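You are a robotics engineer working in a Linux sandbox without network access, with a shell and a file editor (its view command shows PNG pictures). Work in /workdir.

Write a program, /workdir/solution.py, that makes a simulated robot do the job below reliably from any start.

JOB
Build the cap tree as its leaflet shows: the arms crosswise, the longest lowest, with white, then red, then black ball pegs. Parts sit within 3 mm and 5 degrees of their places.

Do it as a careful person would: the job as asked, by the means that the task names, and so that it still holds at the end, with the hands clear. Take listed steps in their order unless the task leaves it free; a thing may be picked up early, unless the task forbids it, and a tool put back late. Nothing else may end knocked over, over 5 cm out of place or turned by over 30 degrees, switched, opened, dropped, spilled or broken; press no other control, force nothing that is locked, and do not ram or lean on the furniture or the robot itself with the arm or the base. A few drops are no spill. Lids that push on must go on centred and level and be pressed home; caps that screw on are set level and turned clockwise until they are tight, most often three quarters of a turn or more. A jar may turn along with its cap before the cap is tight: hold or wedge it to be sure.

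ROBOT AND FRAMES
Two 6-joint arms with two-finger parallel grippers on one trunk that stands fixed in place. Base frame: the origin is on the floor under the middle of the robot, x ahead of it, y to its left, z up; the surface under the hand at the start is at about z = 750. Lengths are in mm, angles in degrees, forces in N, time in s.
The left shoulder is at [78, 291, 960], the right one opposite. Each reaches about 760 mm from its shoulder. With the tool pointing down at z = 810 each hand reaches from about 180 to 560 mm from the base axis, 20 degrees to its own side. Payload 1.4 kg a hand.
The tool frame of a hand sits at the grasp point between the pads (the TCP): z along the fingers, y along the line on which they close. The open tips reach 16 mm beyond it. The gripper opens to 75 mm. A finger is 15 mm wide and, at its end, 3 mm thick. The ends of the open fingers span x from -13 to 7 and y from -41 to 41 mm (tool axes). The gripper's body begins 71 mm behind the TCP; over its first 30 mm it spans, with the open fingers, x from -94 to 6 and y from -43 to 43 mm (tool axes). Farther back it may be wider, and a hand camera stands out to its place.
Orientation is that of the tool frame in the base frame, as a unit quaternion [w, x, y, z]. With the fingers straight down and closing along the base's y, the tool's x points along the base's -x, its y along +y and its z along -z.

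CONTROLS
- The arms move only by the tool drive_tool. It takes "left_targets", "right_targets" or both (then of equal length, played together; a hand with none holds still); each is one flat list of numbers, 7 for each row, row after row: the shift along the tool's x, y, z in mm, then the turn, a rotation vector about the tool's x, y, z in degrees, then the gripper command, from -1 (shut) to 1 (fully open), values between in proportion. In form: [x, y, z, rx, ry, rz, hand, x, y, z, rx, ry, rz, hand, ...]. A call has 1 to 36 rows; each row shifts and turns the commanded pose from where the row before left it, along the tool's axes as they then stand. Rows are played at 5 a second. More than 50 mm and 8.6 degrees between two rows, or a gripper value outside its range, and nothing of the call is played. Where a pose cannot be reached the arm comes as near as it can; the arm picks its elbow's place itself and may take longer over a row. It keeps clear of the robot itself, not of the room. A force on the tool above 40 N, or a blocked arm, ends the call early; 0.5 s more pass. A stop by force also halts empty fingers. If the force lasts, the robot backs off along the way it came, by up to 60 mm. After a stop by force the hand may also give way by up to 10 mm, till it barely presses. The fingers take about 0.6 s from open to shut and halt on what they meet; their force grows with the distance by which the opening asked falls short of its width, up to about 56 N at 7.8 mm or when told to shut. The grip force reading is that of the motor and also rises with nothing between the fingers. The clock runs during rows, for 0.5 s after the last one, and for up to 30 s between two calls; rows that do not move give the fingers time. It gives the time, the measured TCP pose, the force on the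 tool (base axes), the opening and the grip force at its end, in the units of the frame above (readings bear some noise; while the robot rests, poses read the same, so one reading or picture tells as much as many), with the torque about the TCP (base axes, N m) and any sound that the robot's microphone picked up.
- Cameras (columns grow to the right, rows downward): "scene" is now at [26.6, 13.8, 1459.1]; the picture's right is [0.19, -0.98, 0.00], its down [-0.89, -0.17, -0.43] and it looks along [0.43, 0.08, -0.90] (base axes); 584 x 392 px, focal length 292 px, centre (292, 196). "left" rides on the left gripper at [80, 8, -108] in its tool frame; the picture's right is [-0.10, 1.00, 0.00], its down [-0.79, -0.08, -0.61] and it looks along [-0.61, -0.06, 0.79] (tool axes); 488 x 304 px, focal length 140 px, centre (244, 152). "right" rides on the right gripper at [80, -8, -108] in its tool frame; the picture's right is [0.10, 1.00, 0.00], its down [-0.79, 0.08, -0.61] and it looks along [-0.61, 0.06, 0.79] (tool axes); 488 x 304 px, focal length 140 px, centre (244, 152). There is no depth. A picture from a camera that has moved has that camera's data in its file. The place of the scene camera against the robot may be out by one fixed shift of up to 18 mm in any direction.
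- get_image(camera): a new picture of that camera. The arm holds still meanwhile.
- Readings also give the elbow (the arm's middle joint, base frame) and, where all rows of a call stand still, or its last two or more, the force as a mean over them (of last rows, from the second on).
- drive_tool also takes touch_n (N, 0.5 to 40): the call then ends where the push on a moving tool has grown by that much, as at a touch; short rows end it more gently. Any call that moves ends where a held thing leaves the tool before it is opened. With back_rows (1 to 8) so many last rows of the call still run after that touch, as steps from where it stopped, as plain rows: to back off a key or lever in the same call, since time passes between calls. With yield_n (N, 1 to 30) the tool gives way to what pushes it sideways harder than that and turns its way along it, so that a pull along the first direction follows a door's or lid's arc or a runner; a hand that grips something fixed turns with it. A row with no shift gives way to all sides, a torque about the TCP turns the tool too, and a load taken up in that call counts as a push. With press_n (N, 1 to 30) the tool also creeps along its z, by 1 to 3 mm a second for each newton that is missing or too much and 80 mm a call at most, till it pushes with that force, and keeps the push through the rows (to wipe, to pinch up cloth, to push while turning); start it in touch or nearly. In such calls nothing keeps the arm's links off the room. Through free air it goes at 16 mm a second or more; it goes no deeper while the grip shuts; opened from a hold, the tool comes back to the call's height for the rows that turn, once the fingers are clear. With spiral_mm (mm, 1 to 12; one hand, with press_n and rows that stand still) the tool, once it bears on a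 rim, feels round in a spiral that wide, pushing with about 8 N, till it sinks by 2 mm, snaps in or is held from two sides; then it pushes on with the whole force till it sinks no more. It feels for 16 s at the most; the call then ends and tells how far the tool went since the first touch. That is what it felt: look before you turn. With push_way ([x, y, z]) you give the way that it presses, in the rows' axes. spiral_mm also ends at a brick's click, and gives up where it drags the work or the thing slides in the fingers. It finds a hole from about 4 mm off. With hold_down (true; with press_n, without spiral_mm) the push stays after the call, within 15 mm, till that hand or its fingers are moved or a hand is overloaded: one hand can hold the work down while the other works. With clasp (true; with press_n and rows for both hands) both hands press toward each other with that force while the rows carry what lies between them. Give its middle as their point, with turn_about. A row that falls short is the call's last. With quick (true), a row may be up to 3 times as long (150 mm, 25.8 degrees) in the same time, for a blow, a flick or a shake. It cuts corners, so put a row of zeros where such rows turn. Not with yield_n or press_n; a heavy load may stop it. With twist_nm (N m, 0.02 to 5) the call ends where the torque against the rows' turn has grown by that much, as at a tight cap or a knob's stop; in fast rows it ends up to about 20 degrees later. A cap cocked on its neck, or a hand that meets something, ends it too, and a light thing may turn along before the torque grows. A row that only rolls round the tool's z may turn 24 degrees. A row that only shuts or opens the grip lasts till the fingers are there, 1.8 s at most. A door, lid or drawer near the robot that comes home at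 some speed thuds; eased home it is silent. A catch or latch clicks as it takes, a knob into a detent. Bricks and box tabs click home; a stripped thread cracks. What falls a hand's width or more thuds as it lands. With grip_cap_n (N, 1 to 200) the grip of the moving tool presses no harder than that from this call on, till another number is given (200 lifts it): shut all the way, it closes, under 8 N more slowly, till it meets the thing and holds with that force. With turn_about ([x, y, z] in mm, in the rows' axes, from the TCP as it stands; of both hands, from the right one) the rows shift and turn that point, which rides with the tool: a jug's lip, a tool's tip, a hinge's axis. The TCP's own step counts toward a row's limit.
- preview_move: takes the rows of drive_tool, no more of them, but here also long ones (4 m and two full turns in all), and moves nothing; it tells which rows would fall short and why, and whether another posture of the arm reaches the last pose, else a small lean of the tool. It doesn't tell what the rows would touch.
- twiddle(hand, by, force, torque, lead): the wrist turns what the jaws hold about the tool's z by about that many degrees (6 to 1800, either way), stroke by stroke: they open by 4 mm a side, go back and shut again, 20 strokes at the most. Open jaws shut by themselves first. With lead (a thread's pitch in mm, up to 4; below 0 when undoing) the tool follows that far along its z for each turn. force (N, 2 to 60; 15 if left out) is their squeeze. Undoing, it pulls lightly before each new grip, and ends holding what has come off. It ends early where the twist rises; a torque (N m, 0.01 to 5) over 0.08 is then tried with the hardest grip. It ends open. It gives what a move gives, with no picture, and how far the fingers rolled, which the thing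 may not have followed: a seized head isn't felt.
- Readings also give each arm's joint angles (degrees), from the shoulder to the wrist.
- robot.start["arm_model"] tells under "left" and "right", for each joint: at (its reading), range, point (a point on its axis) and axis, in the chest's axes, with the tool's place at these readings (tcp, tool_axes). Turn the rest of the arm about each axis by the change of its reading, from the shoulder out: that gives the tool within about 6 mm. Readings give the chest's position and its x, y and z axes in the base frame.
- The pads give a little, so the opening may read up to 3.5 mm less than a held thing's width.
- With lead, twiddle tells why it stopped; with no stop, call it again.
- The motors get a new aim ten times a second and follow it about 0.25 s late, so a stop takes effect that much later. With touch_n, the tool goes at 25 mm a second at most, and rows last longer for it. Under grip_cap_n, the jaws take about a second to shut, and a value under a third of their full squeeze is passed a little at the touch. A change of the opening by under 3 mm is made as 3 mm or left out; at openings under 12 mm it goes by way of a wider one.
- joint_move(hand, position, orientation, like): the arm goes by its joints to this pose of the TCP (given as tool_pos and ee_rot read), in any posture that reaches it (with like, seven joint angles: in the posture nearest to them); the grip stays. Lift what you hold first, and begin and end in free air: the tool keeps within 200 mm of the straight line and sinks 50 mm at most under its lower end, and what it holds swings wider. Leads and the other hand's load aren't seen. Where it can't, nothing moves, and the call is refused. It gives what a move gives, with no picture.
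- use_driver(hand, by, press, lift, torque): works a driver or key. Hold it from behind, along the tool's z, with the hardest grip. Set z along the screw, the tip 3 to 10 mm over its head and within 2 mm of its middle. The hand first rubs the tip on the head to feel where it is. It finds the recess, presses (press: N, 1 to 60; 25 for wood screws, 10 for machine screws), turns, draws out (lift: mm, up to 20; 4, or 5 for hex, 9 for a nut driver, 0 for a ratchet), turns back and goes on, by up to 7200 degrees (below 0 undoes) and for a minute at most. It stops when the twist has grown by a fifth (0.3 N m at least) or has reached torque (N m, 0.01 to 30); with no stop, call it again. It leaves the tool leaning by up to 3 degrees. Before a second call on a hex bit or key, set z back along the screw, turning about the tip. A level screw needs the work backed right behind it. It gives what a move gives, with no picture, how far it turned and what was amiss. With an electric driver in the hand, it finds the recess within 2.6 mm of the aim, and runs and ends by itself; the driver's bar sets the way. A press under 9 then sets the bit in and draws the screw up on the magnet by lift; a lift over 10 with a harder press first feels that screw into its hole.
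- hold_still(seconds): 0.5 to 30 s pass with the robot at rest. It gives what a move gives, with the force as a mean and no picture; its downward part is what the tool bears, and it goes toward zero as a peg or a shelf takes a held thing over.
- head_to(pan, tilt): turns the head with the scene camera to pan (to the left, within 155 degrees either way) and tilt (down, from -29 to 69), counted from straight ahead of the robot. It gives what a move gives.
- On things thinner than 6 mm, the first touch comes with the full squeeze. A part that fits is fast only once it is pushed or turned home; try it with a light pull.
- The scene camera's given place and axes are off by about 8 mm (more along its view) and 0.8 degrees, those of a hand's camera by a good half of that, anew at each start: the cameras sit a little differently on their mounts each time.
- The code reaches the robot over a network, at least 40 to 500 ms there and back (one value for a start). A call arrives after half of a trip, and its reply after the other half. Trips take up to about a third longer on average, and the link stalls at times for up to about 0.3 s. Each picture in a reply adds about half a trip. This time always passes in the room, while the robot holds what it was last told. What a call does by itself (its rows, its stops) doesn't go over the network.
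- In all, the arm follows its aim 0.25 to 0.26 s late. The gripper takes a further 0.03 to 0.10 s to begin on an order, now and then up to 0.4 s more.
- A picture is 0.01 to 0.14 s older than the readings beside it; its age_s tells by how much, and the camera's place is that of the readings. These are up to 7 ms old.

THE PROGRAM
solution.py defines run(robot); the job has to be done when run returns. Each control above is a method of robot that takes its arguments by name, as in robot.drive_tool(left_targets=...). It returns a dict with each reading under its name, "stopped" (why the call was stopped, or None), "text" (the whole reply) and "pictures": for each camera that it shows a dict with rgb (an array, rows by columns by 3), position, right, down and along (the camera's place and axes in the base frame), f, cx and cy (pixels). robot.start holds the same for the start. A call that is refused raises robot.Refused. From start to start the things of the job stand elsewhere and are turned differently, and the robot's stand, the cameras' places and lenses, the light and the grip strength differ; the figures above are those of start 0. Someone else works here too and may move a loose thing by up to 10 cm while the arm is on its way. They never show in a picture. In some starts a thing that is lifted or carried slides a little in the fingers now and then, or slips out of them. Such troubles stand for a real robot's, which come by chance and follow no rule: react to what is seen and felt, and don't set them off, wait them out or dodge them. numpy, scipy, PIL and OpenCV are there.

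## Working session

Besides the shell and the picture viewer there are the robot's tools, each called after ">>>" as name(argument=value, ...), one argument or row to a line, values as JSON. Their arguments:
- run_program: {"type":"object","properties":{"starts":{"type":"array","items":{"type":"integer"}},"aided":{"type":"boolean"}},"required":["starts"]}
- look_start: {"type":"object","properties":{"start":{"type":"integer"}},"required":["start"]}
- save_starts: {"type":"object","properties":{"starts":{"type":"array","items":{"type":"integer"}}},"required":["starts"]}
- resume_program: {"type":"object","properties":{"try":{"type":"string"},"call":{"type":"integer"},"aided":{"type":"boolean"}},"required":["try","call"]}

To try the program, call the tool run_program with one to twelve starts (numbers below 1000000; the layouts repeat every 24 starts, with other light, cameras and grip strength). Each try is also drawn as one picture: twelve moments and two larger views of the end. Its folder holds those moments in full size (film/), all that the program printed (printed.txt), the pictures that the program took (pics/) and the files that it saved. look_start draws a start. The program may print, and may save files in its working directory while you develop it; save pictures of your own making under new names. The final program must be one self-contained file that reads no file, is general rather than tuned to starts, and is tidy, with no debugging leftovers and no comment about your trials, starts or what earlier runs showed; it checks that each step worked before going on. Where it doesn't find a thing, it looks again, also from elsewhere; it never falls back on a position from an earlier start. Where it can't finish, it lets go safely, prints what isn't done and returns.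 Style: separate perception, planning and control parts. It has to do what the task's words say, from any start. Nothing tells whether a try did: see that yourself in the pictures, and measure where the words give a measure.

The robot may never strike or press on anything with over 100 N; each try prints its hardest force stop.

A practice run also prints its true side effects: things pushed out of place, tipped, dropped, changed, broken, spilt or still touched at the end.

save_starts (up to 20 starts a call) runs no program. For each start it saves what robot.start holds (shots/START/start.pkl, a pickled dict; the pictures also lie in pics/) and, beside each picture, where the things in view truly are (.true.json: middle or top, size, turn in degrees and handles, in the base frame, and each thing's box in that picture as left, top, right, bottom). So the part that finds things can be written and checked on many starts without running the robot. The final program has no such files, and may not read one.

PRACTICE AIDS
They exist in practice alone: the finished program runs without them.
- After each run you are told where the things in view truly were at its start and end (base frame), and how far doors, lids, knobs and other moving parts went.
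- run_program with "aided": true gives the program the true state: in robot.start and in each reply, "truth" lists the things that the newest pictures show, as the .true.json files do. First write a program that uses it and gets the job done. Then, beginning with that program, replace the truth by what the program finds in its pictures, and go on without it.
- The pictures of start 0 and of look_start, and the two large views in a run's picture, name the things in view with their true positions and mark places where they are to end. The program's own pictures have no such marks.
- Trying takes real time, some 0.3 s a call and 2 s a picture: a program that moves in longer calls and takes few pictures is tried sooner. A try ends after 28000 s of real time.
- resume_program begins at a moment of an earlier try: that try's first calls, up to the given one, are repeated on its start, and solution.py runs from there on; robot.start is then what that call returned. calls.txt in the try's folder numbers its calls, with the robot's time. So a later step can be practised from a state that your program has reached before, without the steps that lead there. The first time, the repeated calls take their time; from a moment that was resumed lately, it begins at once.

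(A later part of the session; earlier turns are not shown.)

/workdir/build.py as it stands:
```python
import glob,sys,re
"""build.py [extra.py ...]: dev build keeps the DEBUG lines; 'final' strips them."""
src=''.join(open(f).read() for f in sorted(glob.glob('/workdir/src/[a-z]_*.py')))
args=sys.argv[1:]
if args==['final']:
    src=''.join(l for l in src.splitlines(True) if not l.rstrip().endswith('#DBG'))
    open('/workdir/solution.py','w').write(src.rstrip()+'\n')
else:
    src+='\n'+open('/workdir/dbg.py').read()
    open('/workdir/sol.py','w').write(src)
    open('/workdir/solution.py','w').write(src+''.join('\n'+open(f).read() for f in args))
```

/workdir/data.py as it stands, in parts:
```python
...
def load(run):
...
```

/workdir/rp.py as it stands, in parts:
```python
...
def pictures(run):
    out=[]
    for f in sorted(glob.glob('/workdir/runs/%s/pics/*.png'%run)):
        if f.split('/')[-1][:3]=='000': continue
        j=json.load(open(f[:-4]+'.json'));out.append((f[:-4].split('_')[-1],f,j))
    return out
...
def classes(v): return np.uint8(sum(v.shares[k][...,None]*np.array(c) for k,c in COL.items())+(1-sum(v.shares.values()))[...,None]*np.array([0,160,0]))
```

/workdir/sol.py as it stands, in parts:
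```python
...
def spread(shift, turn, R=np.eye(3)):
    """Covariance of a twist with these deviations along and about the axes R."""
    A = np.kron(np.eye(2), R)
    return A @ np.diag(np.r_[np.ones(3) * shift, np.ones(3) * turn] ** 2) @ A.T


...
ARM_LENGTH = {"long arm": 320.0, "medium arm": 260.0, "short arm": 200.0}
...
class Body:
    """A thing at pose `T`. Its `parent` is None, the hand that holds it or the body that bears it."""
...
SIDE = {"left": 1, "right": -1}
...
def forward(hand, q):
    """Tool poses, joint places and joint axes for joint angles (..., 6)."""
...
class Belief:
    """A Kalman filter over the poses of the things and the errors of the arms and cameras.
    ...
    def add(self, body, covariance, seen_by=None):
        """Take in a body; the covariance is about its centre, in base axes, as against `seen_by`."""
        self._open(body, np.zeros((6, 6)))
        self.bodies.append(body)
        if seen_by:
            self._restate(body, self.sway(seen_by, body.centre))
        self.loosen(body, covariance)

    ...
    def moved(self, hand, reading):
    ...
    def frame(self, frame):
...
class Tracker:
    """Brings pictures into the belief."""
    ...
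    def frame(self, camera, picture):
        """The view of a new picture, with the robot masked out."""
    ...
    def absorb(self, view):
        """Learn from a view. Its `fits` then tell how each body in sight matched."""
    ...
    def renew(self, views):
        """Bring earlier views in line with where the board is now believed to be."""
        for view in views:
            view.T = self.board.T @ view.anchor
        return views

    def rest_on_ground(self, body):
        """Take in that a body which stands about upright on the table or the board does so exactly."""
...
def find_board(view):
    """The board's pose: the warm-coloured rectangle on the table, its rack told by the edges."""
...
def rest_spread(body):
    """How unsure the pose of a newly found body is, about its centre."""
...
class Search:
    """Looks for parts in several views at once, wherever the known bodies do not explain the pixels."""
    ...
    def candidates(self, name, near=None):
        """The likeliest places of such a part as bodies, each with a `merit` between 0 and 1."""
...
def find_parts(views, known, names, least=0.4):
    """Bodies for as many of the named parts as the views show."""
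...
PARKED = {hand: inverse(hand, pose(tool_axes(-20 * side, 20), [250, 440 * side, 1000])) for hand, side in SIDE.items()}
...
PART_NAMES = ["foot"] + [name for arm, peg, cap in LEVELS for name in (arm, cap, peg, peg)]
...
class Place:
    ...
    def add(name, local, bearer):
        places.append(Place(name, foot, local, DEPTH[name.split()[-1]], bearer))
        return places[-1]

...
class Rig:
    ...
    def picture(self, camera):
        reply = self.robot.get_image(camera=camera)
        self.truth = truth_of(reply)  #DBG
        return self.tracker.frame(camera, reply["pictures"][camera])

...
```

```bash
cd /workdir; cat src/c_vision.py
```

```text
# =============================================================================
# Perception: fitting shapes to the edges in a picture
# =============================================================================

CLUTTER = 0.15
GAMMA = 2.2
# Colours against the board's, in logarithms of brightness, red over green and blue over green:
# how common they are, their mean, and the Cholesky factor of their scatter.
PALETTE = {
    "board": (1.0, (0.02, 0, 0), (0.2, -0.003, 0.017, 0.006, -0.01, 0.023)),
    "table": (1.0, (0.05, -0.09, 0.32), (0.23, 0, 0.02, 0, -0.008, 0.021)),
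    "timber": (0.5, (-0.22, 0.12, -0.11), (0.26, -0.022, 0.028, 0.042, -0.032, 0.035)),
    "walnut": (0.3, (-0.56, 0.12, 0.05), (0.25, -0.035, 0.05, 0.035, -0.04, 0.038)),
    "white": (0.3, (0.24, -0.11, 0.2), (0.24, -0.013, 0.022, 0.026, -0.02, 0.026)),
    "red": (0.6, (-0.8, 0.98, 0.16), (0.3, -0.12, 0.2, 0.04, 0, 0.08)),
    "black": (0.3, (-1.03, -0.1, 0.32), (0.28, -0.02, 0.042, 0.012, -0.025, 0.057))}


def colour_shares(tones, odds, unevenness=1.0):
    """How likely each of the tones is each colour of the palette, with these odds and this much light and shade."""
    shares = {}
    for name, (common, mean, factor) in PALETTE.items():
        L = np.zeros((3, 3))
        L[np.tril_indices(3)] = factor
        L[0, 0] *= unevenness
        z = (tones - np.float32(mean)) @ np.float32(np.linalg.inv(L).T)
        shares[name] = np.float32(common / np.linalg.det(L)) * odds.get(name, 1) / (1 + (z * z).sum(2) / 5) ** 4
    total = sum(shares.values()) + 1
    return {name: share / total for name, share in shares.items()}


def camera_pose(picture):
    u, _, v = np.linalg.svd(np.array([picture["right"], picture["down"], picture["along"]], float).T)
    return pose(u @ v, picture["position"])


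class View:
    """A picture, the pose of its camera, and which of its pixels the robot leaves free."""

    def __init__(self, camera, picture):
        self.camera, self.T = camera, camera_pose(picture)
        self.f, self.middle = picture["f"], np.array([picture["cx"], picture["cy"]]) - 0.5
        rgb = np.asarray(picture["rgb"], np.float32)[..., :3]
        level = max(float(np.percentile(rgb, 75)), 10)
        self.light = cv2.GaussianBlur((rgb / level) ** GAMMA, (0, 0), 0.6)
        self.rgb = 130 * self.light ** (1 / GAMMA)  #DBG
        r, g, b = np.moveaxis(np.log(level * self.light ** (1 / GAMMA) + 2.5), 2, 0)
        self.tones = np.dstack([(r + g + b) / 3, r - g, b - g])
        self.free = np.ones(rgb.shape[:2], np.uint8)
        self.shares, self.fits, self.bare, self.anchor = {}, {}, None, None

    def sort_colours(self, board_tone, board):
        """Make maps of the bare ground, and of how likely each pixel shows each colour of the palette.

        Sun and shade are told from the bare ground around each pixel, and taken out.
        """
        def haze(image):
            small = cv2.resize(image, None, fx=0.25, fy=0.25, interpolation=cv2.INTER_AREA)
            return cv2.resize(cv2.GaussianBlur(small, (0, 0), 7), self.free.shape[::-1])

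        on_board = cv2.GaussianBlur(np.float32(self.depth_map([board]) > 0), (0, 0), 2)
        odds = {"board": np.minimum(2 * on_board, 1) + 0.002, "table": np.minimum(2 - 2 * on_board, 1) + 0.002}
        tones = cv2.GaussianBlur(self.tones, (0, 0), 0.6) - np.float32(board_tone)
        shares = colour_shares(tones, odds, 1.4)
        self.bare = shares["table"] + shares["board"] + 0.2 * on_board > 0.5
        sure = {"board": shares["board"], "table": shares["table"] + np.minimum(shares["black"], 6 * shares["table"])}
        ground = {name: ((share > 0.8) * np.float32(self.free))[..., None] for name, share in sure.items()}
        light = haze(sum(share * (tones - np.float32(PALETTE[name][1])) for name, share in ground.items()))
        light /= haze(sum(ground.values()))[..., None] + 0.12
        self.shares = colour_shares(tones - light * np.float32([0.8, 1, 1]), odds)

    @property
    def eye(self):
        return self.T[:3, 3]

    def project(self, points):
        q = (points - self.eye) @ self.T[:3, :3]
        return q[..., :2] / np.maximum(q[..., 2:], 1e-3) * self.f + self.middle, q[..., 2]

    def ray(self, uv):
        d = (np.asarray(uv, float) - self.middle) / self.f
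        return np.concatenate([d, np.ones(d.shape[:-1] + (1,))], -1) @ self.T[:3, :3].T

    def at_height(self, uv, z):
        d = self.ray(uv)
        return self.eye + d * ((z - self.eye[2]) / np.minimum(d[..., 2:], -1e-3))

    def sample(self, uv, image):
        """Values of a map of the picture's size at pixel places (..., 2); zero outside it."""
        count = uv.size // 2
        flat = np.zeros((count // 512 + 1, 512, 2), np.float32)
        flat.reshape(-1, 2)[:count] = np.clip(uv.reshape(-1, 2), -9, 9999)
        values = cv2.remap(image, flat, None, cv2.INTER_LINEAR)
        return values.reshape((-1,) + image.shape[2:])[:count].reshape(uv.shape[:-1] + image.shape[2:])

    def paint(self, image, points, value, rim=3):
        """Fill the convex hull of the points."""
        uv, depth = self.project(points)
        if (depth > 10).sum() > 2:
            hull = cv2.convexHull(np.clip(uv[depth > 10], -3000, 3000).round().astype(np.int32))
            cv2.fillConvexPoly(image, hull, value)
            cv2.polylines(image, [hull], True, value, rim)

    def depth_map(self, bodies, rim=1):
        """Roughly how far each pixel is from the nearest of the bodies; zero where it shows none."""
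        depths = np.zeros(self.free.shape, np.float32)
        hulls = [apply(body.T, hull) for body in bodies for hull in body.shape.hulls]
        for depth, k in sorted((-self.project(hull.mean(0))[1], k) for k, hull in enumerate(hulls)):
            self.paint(depths, hulls[k], max(-float(depth), 1), rim)
        return depths

    def mask_shape(self, shape, margin, unless):
        """Mask a fixed shape, but not where one of the bodies `unless` is in front of it."""
        rows, columns = self.free.shape
        uv = np.stack(np.meshgrid(np.arange(columns // 4) * 4 + 1.5, np.arange(rows // 4) * 4 + 1.5), -1)
        depths = self.sample(uv, self.depth_map(unless, 17)).reshape(-1, 1)
        ends = self.eye + np.where(depths > 0, depths, 2000) * self.ray(uv).reshape(-1, 3)
        hidden = shape.blocks(ends, self.eye, -margin)
        self.free[cv2.resize(np.uint8(hidden).reshape(uv.shape[:2]), (columns, rows)) > 0] = 0

    def mask_spheres(self, centres, radii):
        uv, depth = self.project(centres)
        for p, d, r in zip(uv, depth, radii):
            if d > r and np.abs(p).max() < 3000:
                stretch = np.hypot(1, norm(p - self.middle) / self.f)
                cv2.circle(self.free, (int(p[0]), int(p[1])), int(self.f * r / d * stretch + 2), 0, -1)

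    def sees(self, points, blockers=()):
        """Which points lie in the free part of the picture with none of the (shape, pose) before them."""
        uv, depth = self.project(points)
        ok = (depth > 15) & (uv > 3).all(1) & (uv < np.array(self.free.shape[::-1]) - 4).all(1)
        ok[ok] = self.free[uv[ok, 1].round().astype(int), uv[ok, 0].round().astype(int)] > 0
        for shape, T in blockers:
            d, c = points[ok] - self.eye, apply(T, shape.centre) - self.eye
            t = np.clip(d @ c / np.maximum((d * d).sum(1), 1e-9), 0, 1)
            near = np.flatnonzero(ok)[norm(d * t[:, None] - c, axis=1) < shape.radius]
            if len(near):
                back = inv(T)
                ok[near] = ~shape.blocks(apply(back, points[near]), apply(back, self.eye))
        return ok

    def outline(self, things, blockers=()):
        """The visible pieces of the outlines of (shape, pose) things."""
        ends = [[apply(T, p) for p in shape.outline(apply(inv(T), self.eye), 6 / self.f)] for shape, T in things]
        a, b = np.vstack([e[0] for e in ends]), np.vstack([e[1] for e in ends])
        ok = self.sees((a + b) / 2, list(things) + list(blockers))
        return a[ok], b[ok]


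class Edges:
    """Pieces of a model's outline laid over a picture, and the picture's edges beside each."""

    def __init__(self, view, starts, ends):
        along = view.project(ends)[0] - view.project(starts)[0]
        length = norm(along, axis=1)
        ok = (length > 1) & (length < 40)
        self.view, self.points, self.along = view, ((starts + ends) / 2)[ok], along[ok]
        self.uv = view.project(self.points)[0]
        self.normal = (along[:, ::-1] * [-1, 1] / np.maximum(length, 1e-9)[:, None])[ok]
        self.weight = np.minimum(length[ok] / 6, 1)

    def jacobian(self, pivot):
        """Pixels that each piece moves along its normal for a twist about the pivot."""
        R = self.view.T[:3, :3]
        q = (self.points - self.view.eye) @ R
        g = np.c_[self.normal, -(self.normal * q[:, :2]).sum(1) / q[:, 2]] * self.view.f / q[:, 2:] @ R.T
        return np.c_[g, np.radians(np.cross(self.points - pivot, g))]

    def contrast(self, reach):
        """Offsets along the normals, and there the slope of the colour and its weight by brightness."""
        offsets = np.arange(-reach - 1.5, reach + 1.6, 0.5)
        grid = (self.uv[:, None, None] + np.linspace(-0.4, 0.4, 5)[:, None, None] * self.along[:, None, None]
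                + offsets[:, None] * self.normal[:, None, None])
        inside = np.clip(grid, 0, np.array(self.view.free.shape[::-1]) - 1)
        light = self.view.sample(inside, self.view.light).mean(1)
        colour = 130 * light ** (1 / GAMMA)

        def slope(values):
            step = values[:, 4:] - values[:, :-4]
            grey = step.mean(2, keepdims=True)
            return np.sqrt(grey[..., 0] ** 2 + 3 * ((step - grey) ** 2).mean(2))

        return offsets[2:-2], slope(light), slope(colour) * 2 / np.sqrt(colour[:, 2:-2].mean(2) + 20)

    def peaks(self, reach, keep):
        """Offsets and strengths (0 to 1) of the strongest edges beside each piece."""
        offsets, slope, contrast = self.contrast(reach)
        left, middle, right = slope[:, :-2], slope[:, 1:-1], slope[:, 2:]
        strength = np.where((middle > left) & (middle >= right), contrast[:, 1:-1], 0)
        place = offsets[1:-1] + (strength > 0) * 0.25 * (left - right) / np.minimum(left - 2 * middle + right, -1e-9)
        best = np.argsort(-strength, 1)[:, :keep]
        strength = np.take_along_axis(strength, best, 1) ** 2
        return np.take_along_axis(place, best, 1), strength / (strength + 1)


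class Fit:
    """The motion that lays an outline onto the edges in some views, within a prior covariance.

    `outline(view, motion)` gives the visible pieces after that motion. The result is `motion` and
    its `twist` about the pivot, the views' `information` on it, and `quality`, the matched share.
    """

    def __init__(self, views, outline, pivot, prior, rounds=3):
        L, z = np.linalg.cholesky(prior + 1e-6 * np.eye(6)), np.zeros(6)
        self.quality = self.size = self.score = self.surprise = 0.0
        self.twist, self.motion = np.zeros(6), np.eye(4)
        self.information, self.pull = np.zeros((6, 6)), np.zeros(6)
        for turn in range(rounds):
            edges = [Edges(view, *outline(view, twist(L @ z, pivot))) for view in views]
            weight = np.concatenate([e.weight for e in edges])
            if weight.sum() < 3:
                return
            J = np.vstack([e.jacobian(pivot + (L @ z)[:3]) for e in edges]) @ L
            z, curvature, match = self._solve(edges, weight, J, z, wide=turn == 0)
        back = np.linalg.inv(L)
        self.twist, self.motion = L @ z, twist(L @ z, pivot)
        self.information, self.pull = back.T @ curvature @ back, back.T @ (curvature @ z + z)
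        self.size, self.surprise = weight.sum(), norm(z)
        self.quality = match @ weight / self.size
        self.score = np.log((CLUTTER + match) / (CLUTTER + 0.3)) @ weight - z @ z / 2

    def misfit(self, covariance):
        """How many deviations the fitted twist is from none at all, if this covariance is allowed for."""
        weighted = np.linalg.solve(np.eye(6) + self.information @ covariance, self.information @ self.twist)
        return np.sqrt(max(self.twist @ weighted, 0))

    @staticmethod
    def _solve(edges, w, J, z, wide):
        scatter = np.percentile(norm(J, axis=1), 70) if wide else 0
        peaks = [e.peaks(np.ceil(np.clip(3 * scatter, 4, 45)), 8 if scatter > 2 else 3) for e in edges]
        place, strength = (np.vstack(part) for part in zip(*peaks))
        place = place + (J @ z)[:, None]

        def likeness(guesses, blur):
            return strength * np.exp(-0.5 * (((guesses @ J.T)[..., None] - place) / blur) ** 2)

        def merit(guesses, blur):
            return np.log(CLUTTER + likeness(guesses, blur).max(2)) @ w - 0.5 * (guesses ** 2).sum(1)

        guesses, blurs = z[None], [1.1, 0.9, 0.7, 0.6, 0.5, 0.5]
        if scatter > 0.8:
            blur = np.clip(scatter / 3, 1, 3)
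            guesses = np.random.default_rng(0).normal(size=(int(np.clip(40 * scatter ** 2, 60, 1500)), 6))
            guesses[0] = z
            merits = np.concatenate([merit(part, blur) for part in np.array_split(guesses, 10)])
            guesses, blurs = guesses[np.argsort(-merits)[:20]], np.geomspace(blur, 0.6, 8)
        for blur in blurs:
            share = likeness(guesses, blur)
            share *= (w / blur ** 2)[:, None] / (CLUTTER + share.sum(2, keepdims=True))
            curvature = (J.T * share.sum(2)[:, None]) @ J
            guesses = np.linalg.solve(curvature + np.eye(6), ((share * place).sum(2) @ J)[..., None])[..., 0]
        k = np.argmax(merit(guesses, 0.7))
        return guesses[k], curvature[k], likeness(guesses[k:k + 1], 0.7)[0].max(1)


def fit_things(views, things, pivot, prior, blockers=(), rounds=3):
    """Fit (shape, pose) things that move as one."""
    def outline(view, motion):
        return view.outline([(shape, motion @ T) for shape, T in things], blockers)

    return Fit(views, outline, pivot, prior, rounds)
```

```bash
cd /workdir; cat mont.py; python3 - <<'E'
import cv2,numpy as np
ims=[cv2.imread('runs/017_start14/o%03d_%s.jpg'%(n,c)) for n,c in((9,'left'),(10,'left'),(11,'right'),(12,'right'))]
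im=np.vstack([np.hstack(ims[:2]),np.hstack(ims[2:])]);cv2.imwrite('v/a.png',cv2.resize(im,None,fx=.75,fy=.75,interpolation=cv2.INTER_AREA))
E
cat src/k_rig.py
```

```text
import cv2,numpy as np,sys,glob,os
def mont(files,out,cols=3,scale=1.2,crop=None,gain=None):
    ims=[]
    for f in files:
        i=cv2.imread(f) if isinstance(f,str) else f
        if crop: i=i[crop[1]:crop[3],crop[0]:crop[2]]
        g=gain or min(3,200/max(np.percentile(i,98),1))
        i=cv2.resize(np.clip(i*float(g),0,255).astype('uint8'),None,fx=scale,fy=scale,interpolation=cv2.INTER_CUBIC)
        if isinstance(f,str): cv2.putText(i,os.path.basename(f),(2,12),0,0.45,(0,255,255),1)
        ims.append(i)
    H=max(i.shape[0] for i in ims);W=max(i.shape[1] for i in ims)
    ims=[cv2.copyMakeBorder(i,0,H-i.shape[0],0,W-i.shape[1],0) for i in ims]
    while len(ims)%cols: ims.append(ims[0]*0)
    cv2.imwrite(out,np.vstack([np.hstack(ims[r:r+cols]) for r in range(0,len(ims),cols)]))
class Rig:
    """The robot together with what is believed: it takes pictures and moves the hands through free room."""

    def __init__(self, robot):
        self.robot, self.belief, self.space = robot, Belief(robot.start), Space()
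        self.tracker, self.misses = Tracker(self.belief), Counter()
        self.arms = {hand: Arm(robot, self.belief, hand) for hand in SIDE}

    def picture(self, camera):
        reply = self.robot.get_image(camera=camera)
        self.truth = truth_of(reply)  #DBG
        return self.tracker.frame(camera, reply["pictures"][camera])

    def look(self, camera):
        """A new view, learned from. `misses` counts how often in a row a body in plain sight was not there."""
        view = self.tracker.absorb(self.picture(camera))
        for body, fit in view.fits.items():
            self.misses[body] = 0 if fit.found else self.misses[body] + (fit.pixels > 120 and fit.colour < 0.15 and fit.quality < 0.5)
        debug_view(self, view)  #DBG
        return view

    def lost(self):
        return [body for body in self.belief.bodies if self.misses[body] >= 2 and body.kind != "board"]

    def held(self, hand):
        return next(iter(self.belief.riders(hand)), None)

    def planner(self, body, grips=None):
        return Planner(self.belief, self.space, self.belief.bodies, body, grips)

    def room(self, hand):
        belief, load = self.belief, self.held(hand)
        return Room(belief, self.space, [body for body in belief.bodies if body is not load], hand, belief.opening[hand],
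                    load and (load.shape, load.local), belief.joints[other(hand)])

    def travel(self, hand, goal):
        """Go to these joint angles; the other hand makes way first."""
        self.park(other(hand))
        self._go(hand, goal)

    def park(self, hand):
        if np.abs(self.belief.joints[hand] - PARKED[hand]).max() > 4:
            self._go(hand, PARKED[hand])

    def _go(self, hand, goal):
        start = self.belief.joints[hand]
        path = self.room(hand).route(start, goal) if self.belief.bodies else np.linspace(start, goal, 20)
        if path is None:
            raise Trouble(f"no free way for the {hand} arm")
        self.arms[hand].follow(path, 26.0 if self.held(hand) else 38.0)

    def view_of(self, point, distance, slope, avoid=(), hands=None):
        """A view of the point from a hand's camera, not from near the `avoid` views; None if there is none."""
        for hand in hands or sorted(SIDE, key=lambda hand: norm(point - SHOULDER[hand])):
            self.park(other(hand))
            if self.aim_camera(hand, point, distance, slope, avoid):
                return self.look(hand)
        return None

    def aim_camera(self, hand, point, distance, slope, avoid):
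        """Bring a hand's camera to such a view, past the other arm as it stands. Returns whether it got there."""
        room, start = self.room(hand), self.belief.joints[hand]
        for goal in room.vantage(point, distance, slope, start, [view.eye for view in avoid])[:4]:
            path = room.route(start, goal)
            if path is not None:
                self.arms[hand].follow(path, 38.0)
                return True
        return False
```

View /workdir/v/a.png

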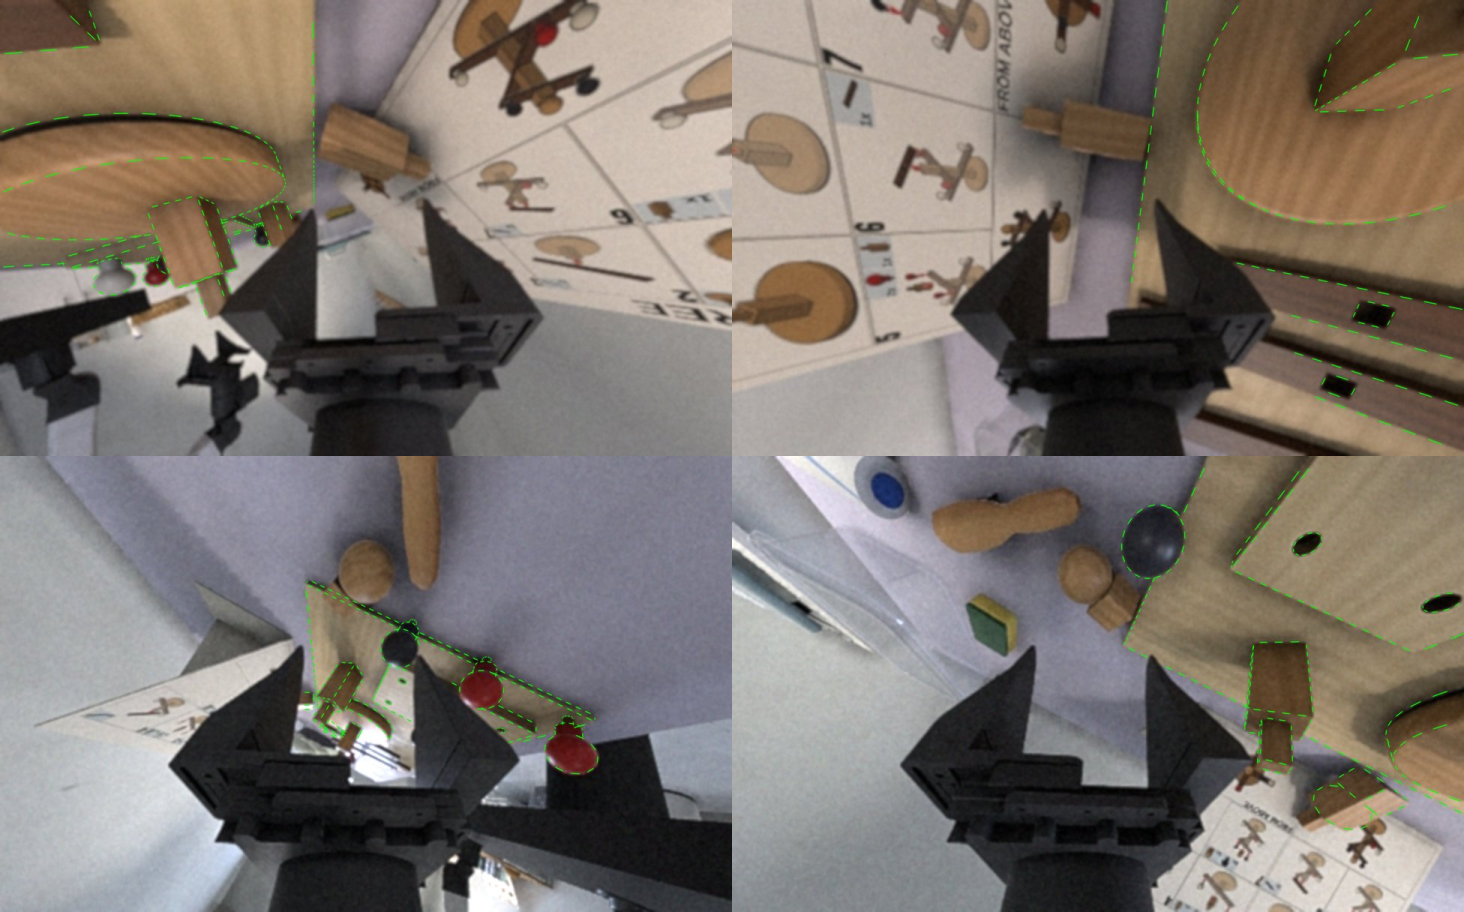

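```bash
cd /workdir; cat src/e_tracking.py; sed -n 1,200p src/d_belief.py; ls shots
```

```text
# =============================================================================
# Perception: following the known things from picture to picture
# =============================================================================

BOARD_POINTS = np.array(list(product(range(-165, 170, 15), range(-300, 305, 15), [8.5])), float)
# A part that has slid home is nearer to its seat than this, and one that has stuck is farther (mm, degrees).
SEATED = np.array([4.5, 8.0])


def sight_noise(view, body):
    """What a fit can't be trusted on: a fraction of a pixel, and the range told from a small outline."""
    sight = body.centre - view.eye
    distance, radius = norm(sight), body.shape.radius
    pixel = distance / view.f
    range_noise = 0.25 * pixel * max(1.0, distance / radius)
    noise = spread(0.15 * pixel, np.degrees(0.25 * pixel / radius))
    noise[:3, :3] += np.outer(sight, sight) * (range_noise / distance) ** 2
    return noise


def colour_match(view, body, blockers):
    """The share of the body's visible surface that has its colour, and the size of that in pixels."""
    shape = body.shape
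    points, normals = apply(body.T, shape.skin + 0.5 * shape.normals), shape.normals @ body.T[:3, :3].T
    sight = view.eye - points
    facing = (normals * sight).sum(1) / norm(sight, axis=1)
    points = points[(facing > 0.4) & view.sees(points, list(blockers) + [body.solid])]
    if not len(points):
        return 0.0, 0.0
    uv, depth = view.project(points)
    return view.sample(uv, view.shares[body.colour]).mean(), ((6 * view.f / depth) ** 2).sum()


class Tracker:
    """Brings pictures into the belief."""

    def __init__(self, belief):
        self.belief, self.board_tone = belief, {}
        self.finger_fits = dict.fromkeys(SIDE, 0)

    @property
    def board(self):
        return self.belief.of_kind("board")[0]

    def frame(self, camera, picture):
        """The view of a new picture, with the robot masked out."""
        belief, view = self.belief, View(camera, picture)
        if camera in SIDE:
            belief.moved(camera, view.T @ inv(belief.mount[camera]))
            self._fit_fingers(view)
        else:
            belief.mount[camera] = view.T
        self._mask_robot(view)
        return view

    def absorb(self, view):
        """Learn from a view. Its `fits` then tell how each body in sight matched."""
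        self._register(view)
        self._sort_colours(view)
        order = sorted(self.belief.bodies, key=lambda b: -b.shape.radius)
        view.fits = {body: self.measure(view, body) for body in order if body.parent not in SIDE}
        view.anchor = inv(self.board.T) @ view.T
        return view

    def renew(self, views):
        """Bring earlier views in line with where the board is now believed to be."""
        for view in views:
            view.T = self.board.T @ view.anchor
        return views

    def rest_on_ground(self, body):
        """Take in that a body which stands about upright on the table or the board does so exactly."""
        base, board = body.T[:3, 3], self.board
        ground, level, deviations = None, TABLE_Z, (0.3, 0.03, 0.03)
        if body is not board:
            sole = body.shape.skin[body.shape.skin[:, 2] < 0.5]
            outside = board.distance(at_level(apply(body.T, sole)[:, :2], board.T[2, 3] + 4))
            on_board, off_board = (outside < 0).mean() > 0.6, outside.min() > 2
            in_rack = min(norm((apply(board.T, [*hole, 0]) - base)[:2]) for hole in RACK_HOLES) < 9
            ground, deviations = board, (0.3, 0.2, 0.2)
            level = board.T[2, 3] + 8 * on_board + 2 * (in_rack and body.kind == "peg")
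            if not (on_board or off_board) or abs(base[2] - level) > 6 or angle(body.axis, Z) > 12:
                return
            if body.kind == "peg":
                deviations = (0.3, 0.5, 0.5)
        H = self.belief.between(body, ground, base)[0][2:5]
        self.belief.settle(H, np.r_[level - base[2], rotvec(turn_onto(body.axis, Z))[:2]], deviations)

    def adopt(self, place):
        """If a loose part sits home at a place of the tree, make it that place's part. Returns whether one does."""
        place.part = None
        if place.base in self.belief.bodies:
            for body in self.belief.of_kind(place.name):
                if body.parent is None and (norm(place.offset(body, place.seat).reshape(2, 3), axis=1) < SEATED).all():
                    place.part = body
                    self.belief.attach(body, place.base)
                    self.rest_in_seat(place)
                    return True
        return False

    def rest_in_seat(self, place):
        """Take in that a seated part has no more play against its base than the fit leaves."""
        part, seat = place.part, place.seat
        H = self.belief.between(part, place.base, seat[:3, 3])[0][:5]
        play = np.array([0.5, 0.5, 0.3, 0.4, 0.4]) * (2 if part.kind == "peg" else 1)
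        self.belief.settle(H, -place.offset(part, seat)[:5], play)

    def _aim(self, view):
        view.T = self.belief.frame(("camera", view.camera))

    def _mask_robot(self, view):
        self._aim(view)
        view.mask_shape(CHEST, 10, [body for body in self.belief.bodies if body.kind != "board"])
        for hand in SIDE:
            T, places, axes = self.belief.arm(hand, self.belief.joints[hand])
            opening = self.belief.opening[hand]
            if hand == view.camera:
                for hull in gripper_hulls(opening):
                    view.paint(view.free, apply(T, hull), 0)
            else:
                spheres = gripper_spheres(opening)
                view.mask_spheres(apply(T, spheres[:, :3]), spheres[:, 3] + 6)
                view.mask_spheres(*link_spheres(places, axes))

    def _fit_fingers(self, view):
        """Find how the camera sits on its gripper, from the first pictures of the empty fingers."""
        belief, hand = self.belief, view.camera
        if self.finger_fits[hand] >= 5 or belief.riders(hand) or belief.opening[hand] < 30:
            return
        self._aim(view)
        T = belief.frame(hand)
        H, S = belief.between(hand, ("camera", hand), T[:3, 3])
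        ends = finger_edges(belief.opening[hand])
        fit = Fit([view], lambda _, motion: [apply(motion @ T, p) for p in ends], T[:3, 3], S + spread(1, 0.2))
        if fit.quality > 0.6:
            self.finger_fits[hand] += 1
            belief.learn(H, fit.information, fit.pull, spread((1, 1, 2.5), 1, T[:3, :3]))

    def _register(self, view):
        """Place the camera against all the things at rest, taken as one."""
        belief = self.belief
        self._aim(view)
        H, S = belief.between(self.board, ("camera", view.camera), view.eye)
        resting = [body.solid for body in belief.bodies if body.parent not in SIDE]
        carried = [body.solid for body in belief.bodies if body.parent in SIDE]
        fit = view.registration = fit_things([view], resting, view.eye, 1.5 * S + spread(1, 0.2), carried)
        if fit.size > 20 and fit.quality > 0.3:
            belief.learn(H, fit.information, fit.pull, spread(2, 0.4))
        self._aim(view)

    def _sort_colours(self, view):
        points = apply(self.board.T, BOARD_POINTS)
        steep = view.eye[2] - points[:, 2] > 0.6 * norm(view.eye - points, axis=1)
        points = points[steep & view.sees(points, [body.solid for body in self.belief.bodies])]
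        if len(points) > 150 or (len(points) and view.camera not in self.board_tone):
            self.board_tone[view.camera] = np.median(view.sample(view.project(points)[0], view.tones), 0)
        view.sort_colours(self.board_tone.get(view.camera, self.board_tone["scene"]), self.board)

    def match(self, view, body, slack=0.0):
        """Fit one body where it is expected, give or take `slack`."""
        belief = self.belief
        self._aim(view)
        H, S = belief.between(body, ("camera", view.camera), body.centre)
        others = [other.solid for other in belief.bodies if other is not body]
        fit = fit_things([view], [body.solid], body.centre, 2 * S + spread(0.7, 0.3) + slack, others)
        fit.sway, fit.strayed = H, fit.misfit(S + 3 * sight_noise(view, body)) > 4.5
        fit.colour, fit.pixels = colour_match(view, Body(body.name, fit.motion @ body.T), others)
        plain = fit.colour > 0.2 or body.kind == "board" or (fit.size > 9 and fit.quality > 0.7)
        fit.found = fit.size > 5 and fit.quality > 0.4 and plain
        return fit

    def measure(self, view, body, fit=None):
        """Learn from a good match of one body. One that is far off is put down to the body having moved."""
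        fit = fit or self.match(view, body)
        if fit.found:
            if fit.strayed and body.kind != "board":
                self.belief.loosen(body, np.outer(fit.twist, fit.twist) + np.diag(fit.twist ** 2) / 4)
            self.belief.learn(fit.sway, fit.information, fit.pull, sight_noise(view, body))
            self._aim(view)
        return fit

    def recapture(self, view, body, slack, tries=24):
        """Look for a body, with all that it bears, that may have moved by as much as `slack`.

        The belief changes only where another pose matches clearly better. Returns whether it did.
        """
        belief, pivot = self.belief, body.centre
        family = belief.family(body)
        others = [other.solid for other in belief.bodies if other not in family]
        near = 2 * belief.between(body, ("camera", view.camera), pivot)[1] + spread(0.7, 0.3)
        self._aim(view)

        def attempt(motion, prior):
            fit = fit_things([view], [(b.shape, motion @ b.T) for b in family], apply(motion, pivot), prior, others)
            return fit.score, fit.quality, fit.motion @ motion

        here = attempt(np.eye(4), near)
        guesses = np.random.default_rng(0).multivariate_normal(np.zeros(6), slack, tries)
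        guesses[0] = 0
        score, quality, motion = max((attempt(twist(d, pivot), near + slack / 8) for d in guesses), key=lambda a: a[0])
        colour = colour_match(view, Body(body.name, motion @ body.T), others)[0]
        moved = score > here[0] + 4 + 0.15 * abs(here[0]) and quality > max(0.5, here[1] + 0.08) and colour > 0.3
        note("   recapture", body.name, "here %.1f %.2f" % here[:2], "best %.1f %.2f c%.2f" % (score, quality, colour), gap_between(body.T, motion @ body.T, pivot), moved)  #DBG
        if moved:
            belief.displace(body, motion @ body.T, slack / 30)
            self.measure(view, body)
        return moved
# =============================================================================
# Perception: what is believed about the robot and the things
# =============================================================================

ARM_ERRORS = {"base": spread(7, 1.2), "joints": np.diag([1.0, 2, 2, 2, 2, 2]) ** 2, "flange": spread(2, 0.5),
              "drift": spread(1.5, 0.25), "mount": spread(4, 0.6)}
ORIGIN = np.zeros(3)


def tool_reading(reply, hand):
    w, x, y, z = reply[f"{hand}_ee_rot"]
    return pose(Rotation.from_quat([x, y, z, w]).as_matrix(), reply[f"{hand}_tool_pos"])


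def to_base(T, centre, pivot):
    """Matrix that restates a twist about `centre` of frame T as one about the pivot in base axes."""
    return carry_over(pivot - apply(T, centre)) @ np.kron(np.eye(2), T[:3, :3])


class Belief:
    """A Kalman filter over the poses of the things and the errors of the arms and cameras.

    Each source of error has six terms. `sway` says how they move a frame: a hand, a camera
    ("camera", name) or a body.
    """

    def __init__(self, start):
        self.P, self.slots, self.error, self.bodies = np.zeros((0, 0)), {}, {}, []
        self.joints, self.opening, self.mount = {}, {}, {}
        for hand in SIDE:
            for name, covariance in ARM_ERRORS.items():
                self._open((hand, name), covariance)
            self.mount[hand] = inv(tool_reading(start, hand)) @ camera_pose(start["pictures"][hand])
        self._open(("scene", "mount"), spread(13, 1.0))
        self.mount["scene"] = camera_pose(start["pictures"]["scene"])
        self.read(start)

    def _open(self, key, covariance):
        n = len(self.P)
        self.slots[key], self.error[key] = slice(n, n + 6), np.zeros(6)
        self.P = np.pad(self.P, (0, 6))
        self.P[n:, n:] = covariance

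    def add(self, body, covariance, seen_by=None):
        """Take in a body; the covariance is about its centre, in base axes, as against `seen_by`."""
        self._open(body, np.zeros((6, 6)))
        self.bodies.append(body)
        if seen_by:
            self._restate(body, self.sway(seen_by, body.centre))
        self.loosen(body, covariance)

    def forget(self, body):
        self.bodies.remove(body)
        gone = self.slots.pop(body)
        self.P = np.delete(np.delete(self.P, gone, 0), gone, 1)
        self.slots = {key: slice(6 * k, 6 * k + 6) for k, key in enumerate(self.slots)}

    def loosen(self, body, covariance):
        """Allow for the body having moved by a twist about its centre (base axes)."""
        A = np.kron(np.eye(2), body.T[:3, :3].T)
        self.P[self.slots[body], self.slots[body]] += A @ covariance @ A.T

    def _restate(self, body, sway):
        F = np.eye(len(self.P))
        F[self.slots[body]] = np.kron(np.eye(2), body.T[:3, :3].T) @ sway
        self.P = F @ self.P @ F.T

    def attach(self, body, parent):
        """Let the body ride with another parent from now on."""
        self._restate(body, self.sway(body, body.centre) - self.sway(parent, body.centre))
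        body.parent, body.local = parent, inv(self.frame(parent)) @ body.T

    def displace(self, body, T, covariance):
        """Take in that the body has moved, to about T."""
        body.local = inv(self.frame(body.parent)) @ T
        self._refresh()
        self.loosen(body, covariance)

    def family(self, body):
        """The body and all that it bears."""
        return [body] + [member for rider in self.riders(body) for member in self.family(rider)]

    def of_kind(self, name):
        return [body for body in self.bodies if name in (body.name, body.kind)]

    def riders(self, parent):
        return [body for body in self.bodies if body.parent == parent]

    # ---- the arms

    def read(self, reply):
        for hand in SIDE:
            self.opening[hand] = reply[f"{hand}_finger_gap"]
            self.moved(hand, tool_reading(reply, hand))

    def moved(self, hand, reading):
        q, drift = inverse(hand, reading), self.slots[hand, "drift"]
        keep = np.exp(-norm(q - self.joints.get(hand, q)) / 30)
        self.P[drift] *= keep
        self.P[:, drift] *= keep
        self.P[drift, drift] += (1 - keep ** 2) * ARM_ERRORS["drift"]
        self.error[hand, "drift"] *= keep
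        self.joints[hand] = q
        self._refresh()

    def _ends(self, hand):
        return (twist(self.error[hand, "base"], SHOULDER[hand]),
                twist(self.error[hand, "flange"] + self.error[hand, "drift"], ORIGIN))

    def arm(self, hand, q):
        """Like `forward`, but where the arm truly is at these joint readings."""
        base, flange = self._ends(hand)
        T, places, axes = forward(hand, q + self.error[hand, "joints"])
        return base @ T @ flange, apply(base, places), axes @ base[:3, :3].T

    def joints_for(self, hand, T):
        """The joint readings at which the tool truly is at T."""
        base, flange = self._ends(hand)
        return inverse(hand, inv(base) @ T @ inv(flange)) - self.error[hand, "joints"]

    # ---- frames

    def frame(self, frame):
        if frame is None:
            return np.eye(4)
        if isinstance(frame, Body):
            return self.frame(frame.parent) @ frame.local
        if frame in SIDE:
            return self.arm(frame, self.joints[frame])[0]
        name = frame[1]
        return self.frame(name if name in SIDE else None) @ self.mount[name] @ twist(self.error[name, "mount"], ORIGIN)

    def sway(self, frame, pivot):
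        """The frame's twist about the pivot for each error term."""
        H = np.zeros((6, len(self.P)))
        if isinstance(frame, Body):
            H = self.sway(frame.parent, pivot)
            H[:, self.slots[frame]] = to_base(frame.T, frame.shape.centre, pivot)
        elif frame in SIDE:
            T, places, axes = self.arm(frame, self.joints[frame])
            H[:, self.slots[frame, "base"]] = carry_over(pivot - SHOULDER[frame])
            H[:, self.slots[frame, "joints"]] = np.c_[np.radians(np.cross(axes, pivot - places)), axes].T
            H[:, self.slots[frame, "flange"]] = H[:, self.slots[frame, "drift"]] = to_base(T, ORIGIN, pivot)
        elif frame is not None:
            name = frame[1]
            H = self.sway(name if name in SIDE else None, pivot)
            H[:, self.slots[name, "mount"]] = to_base(self.frame(frame), ORIGIN, pivot)
        return H

    def between(self, frame, other, pivot):
        """Sway and covariance of one frame against another."""
        H = self.sway(frame, pivot) - self.sway(other, pivot)
        return H, H @ self.P @ H.T

    def _refresh(self):
        for body in self.bodies:
            body.T = self.frame(body)

    # ---- learning

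    def learn(self, H, information, pull, floor):
        """Take in a measured twist H x, given in information form, with a floor under its noise."""
        soften = np.linalg.inv(np.eye(len(H)) + information @ floor)
        information, pull = soften @ information, soften @ pull
        gain = self.P @ H.T @ np.linalg.inv(np.eye(len(H)) + information @ H @ self.P @ H.T)
        change = gain @ pull
        self.P = self.P - gain @ information @ H @ self.P
        self.P = (self.P + self.P.T) / 2
        for key, slot in self.slots.items():
            if isinstance(key, Body):
                key.local = key.local @ twist(change[slot], key.shape.centre)
            else:
                self.error[key] += change[slot]
        self._refresh()

    def settle(self, H, values, deviations):
        """Take in that H x has these values, each within its deviation."""
        weights = np.diag(np.asarray(deviations, float) ** -2)
        self.learn(H, weights, weights @ values, 0 * weights)


0
1
10
11
12
13
14
15
16
17
18
19
2
20
21
22
23
3
4
5
6
7
8
9
```

```bash
cd /workdir; cat > rs.py <<'E'
"""replay the first pictures of a run from scratch"""
from rp import *
import sol,sys
def start_belief(run):
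    st=pickle.load(open('/workdir/shots/0/start.pkl','rb'))
    for c in ('scene','left','right'):
        pass
    B=Belief(st);return B
def survey(run,n=5):
    P=pictures(run);B=start_belief(run);tr=Tracker(B);views=[]
    def view(k):
        c,p=picture(P[k])
        for h in SIDE:
            if h!=c: B.moved(h,forward(h,PARKED[h])[0])
        return tr.frame(c,p)
    def take(b): B.add(b,rest_spread(b),tr.board);tr.rest_on_ground(b)
    v=view(0);bd=Body('board',find_board(v));B.add(bd,spread(6,1),('camera','scene'));tr.rest_on_ground(bd);views.append(tr.absorb(v))
    for b in find_parts([v],B.bodies,['foot',*ARM_LENGTH]):
        if b.merit>.6: take(b)
    for k in range(1,n): views.append(tr.absorb(view(k)))
    return B,tr,views,view,take
def missing(B): return list((Counter(PART_NAMES)-Counter(b.name for b in B.bodies)).elements())
E
cat > t21.py <<'E'
from rs import *
sol.note=print
B,tr,views,view,take=survey('017_start14')
for b in find_parts(tr.renew(views),B.bodies,missing(B)):
    if b.merit>.75: take(b)
for k in range(5,9): tr.absorb(view(k))
close=[tr.absorb(view(k)) for k in (9,10)]
pt=np.array([686,117,777.])
for vs in (close,close+views):
    S=Search(tr.renew(vs),B.bodies)
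    for nm in('block','top'):
        for c in S.candidates(nm,pt): print(nm,c.centre,c.axis,np.round(c.detail,2))
cv2.imwrite('v/a.png',np.hstack([classes(v) for v in close]))
E
export OMP_NUM_THREADS=1; python3 build.py; time python3 t21.py
```

```text
   cands long arm(482,301,764 t6) 0.64 0.90 32; medium arm(471,395,764 t6) 0.65 0.88 25; foot(534,94,817 t0) 0.78 0.73 20; short arm(481,236,765 t7) 0.62 0.85 19;
   cands red peg(308,-217,798 t0) 0.82 0.91 14; white peg(339,-85,801 t0) 0.84 0.85 12; red peg(419,-234,792 t0) 0.82 0.87 21; white peg(412,-159,803 t0) 0.88 0.80 17; block(562,-99,801 t0) 0.85 0.75 45; black peg(412,-84,798 t0) 0.63 0.90 12; block(680,114,785 t58) 0.68 0.78 25; black peg(509,-235,790 t0) 0.69 0.75 16; top(572,-273,771 t91) 0.62 0.74 19; block(569,-405,775 t84) 0.61 0.56 12;
   cands top(573,-273,769 t91) 0.63 0.75 19; top(579,-419,769 t92) 0.56 0.49 4; top(540,-258,823 t85) 0.45 0.45 2;
block [681.4 110.7 771.7] [ 1.  -0.1  0.2] [ 0.7  0.4 -4.6]
block [672.2 116.3 790.5] [-0.  0.  1.] [  0.6   0.3 -29.9]
block [712.2 109.1 793.4] [-0.  0.  1.] [  0.5   0.3 -23.8]
block [679.8 110.6 779.5] [ 1.  -0.1  0.2] [ 0.6  0.4 -8.8]
block [712.7 108.9 789. ] [-0.  0.  1.] [  0.5   0.3 -24.6]
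top [674.5 116.2 777.3] [-0.9  0.3  0.1] [  0.7   0.3 -15.4]
top [674.7 116.2 777.2] [-0.9  0.3  0.1] [  0.7   0.3 -14.4]
top [674.8 116.1 777.3] [-0.9  0.3  0.1] [  0.7   0.3 -15.3]
top [680.3 115.2 785.2] [ 0.8 -0.1  0.5] [ 0.6  0.6 12.2]
block [686.2 116.7 779.8] [ 0.8 -0.1  0.5] [ 0.7  0.5 10.4]
block [672.3 116.3 790.4] [-0.  0.  1.] [  0.6   0.3 -38.5]
block [681.7 114.6 786.4] [ 0.8 -0.1  0.5] [ 0.8  0.8 97.9]
block [680.3 112.7 777.6] [ 1.  -0.2  0.2] [ 0.6  0.4 -9.3]
top [674.7 114.2 780.1] [-1.  -0.1  0. ] [  0.7   0.3 -29.4]
top [680.4 115.2 785.1] [ 0.8 -0.1  0.5] [ 0.6  0.6 31.4]
top [674.1 115.6 775.1] [-1.   0.1 -0.1] [  0.7   0.3 -18.2]
top [680.4 115.2 785.1] [ 0.8 -0.1  0.5] [ 0.6  0.6 28.5]
top [671.4 115.2 782.7] [-0.9  0.4  0.1] [  0.7   0.3 -25.4]
top [680.4 115.2 785.2] [ 0.8 -0.1  0.5] [ 0.7  0.6 30.4]
real	0m17.606s
user	0m17.206s
sys	0m0.287s
```

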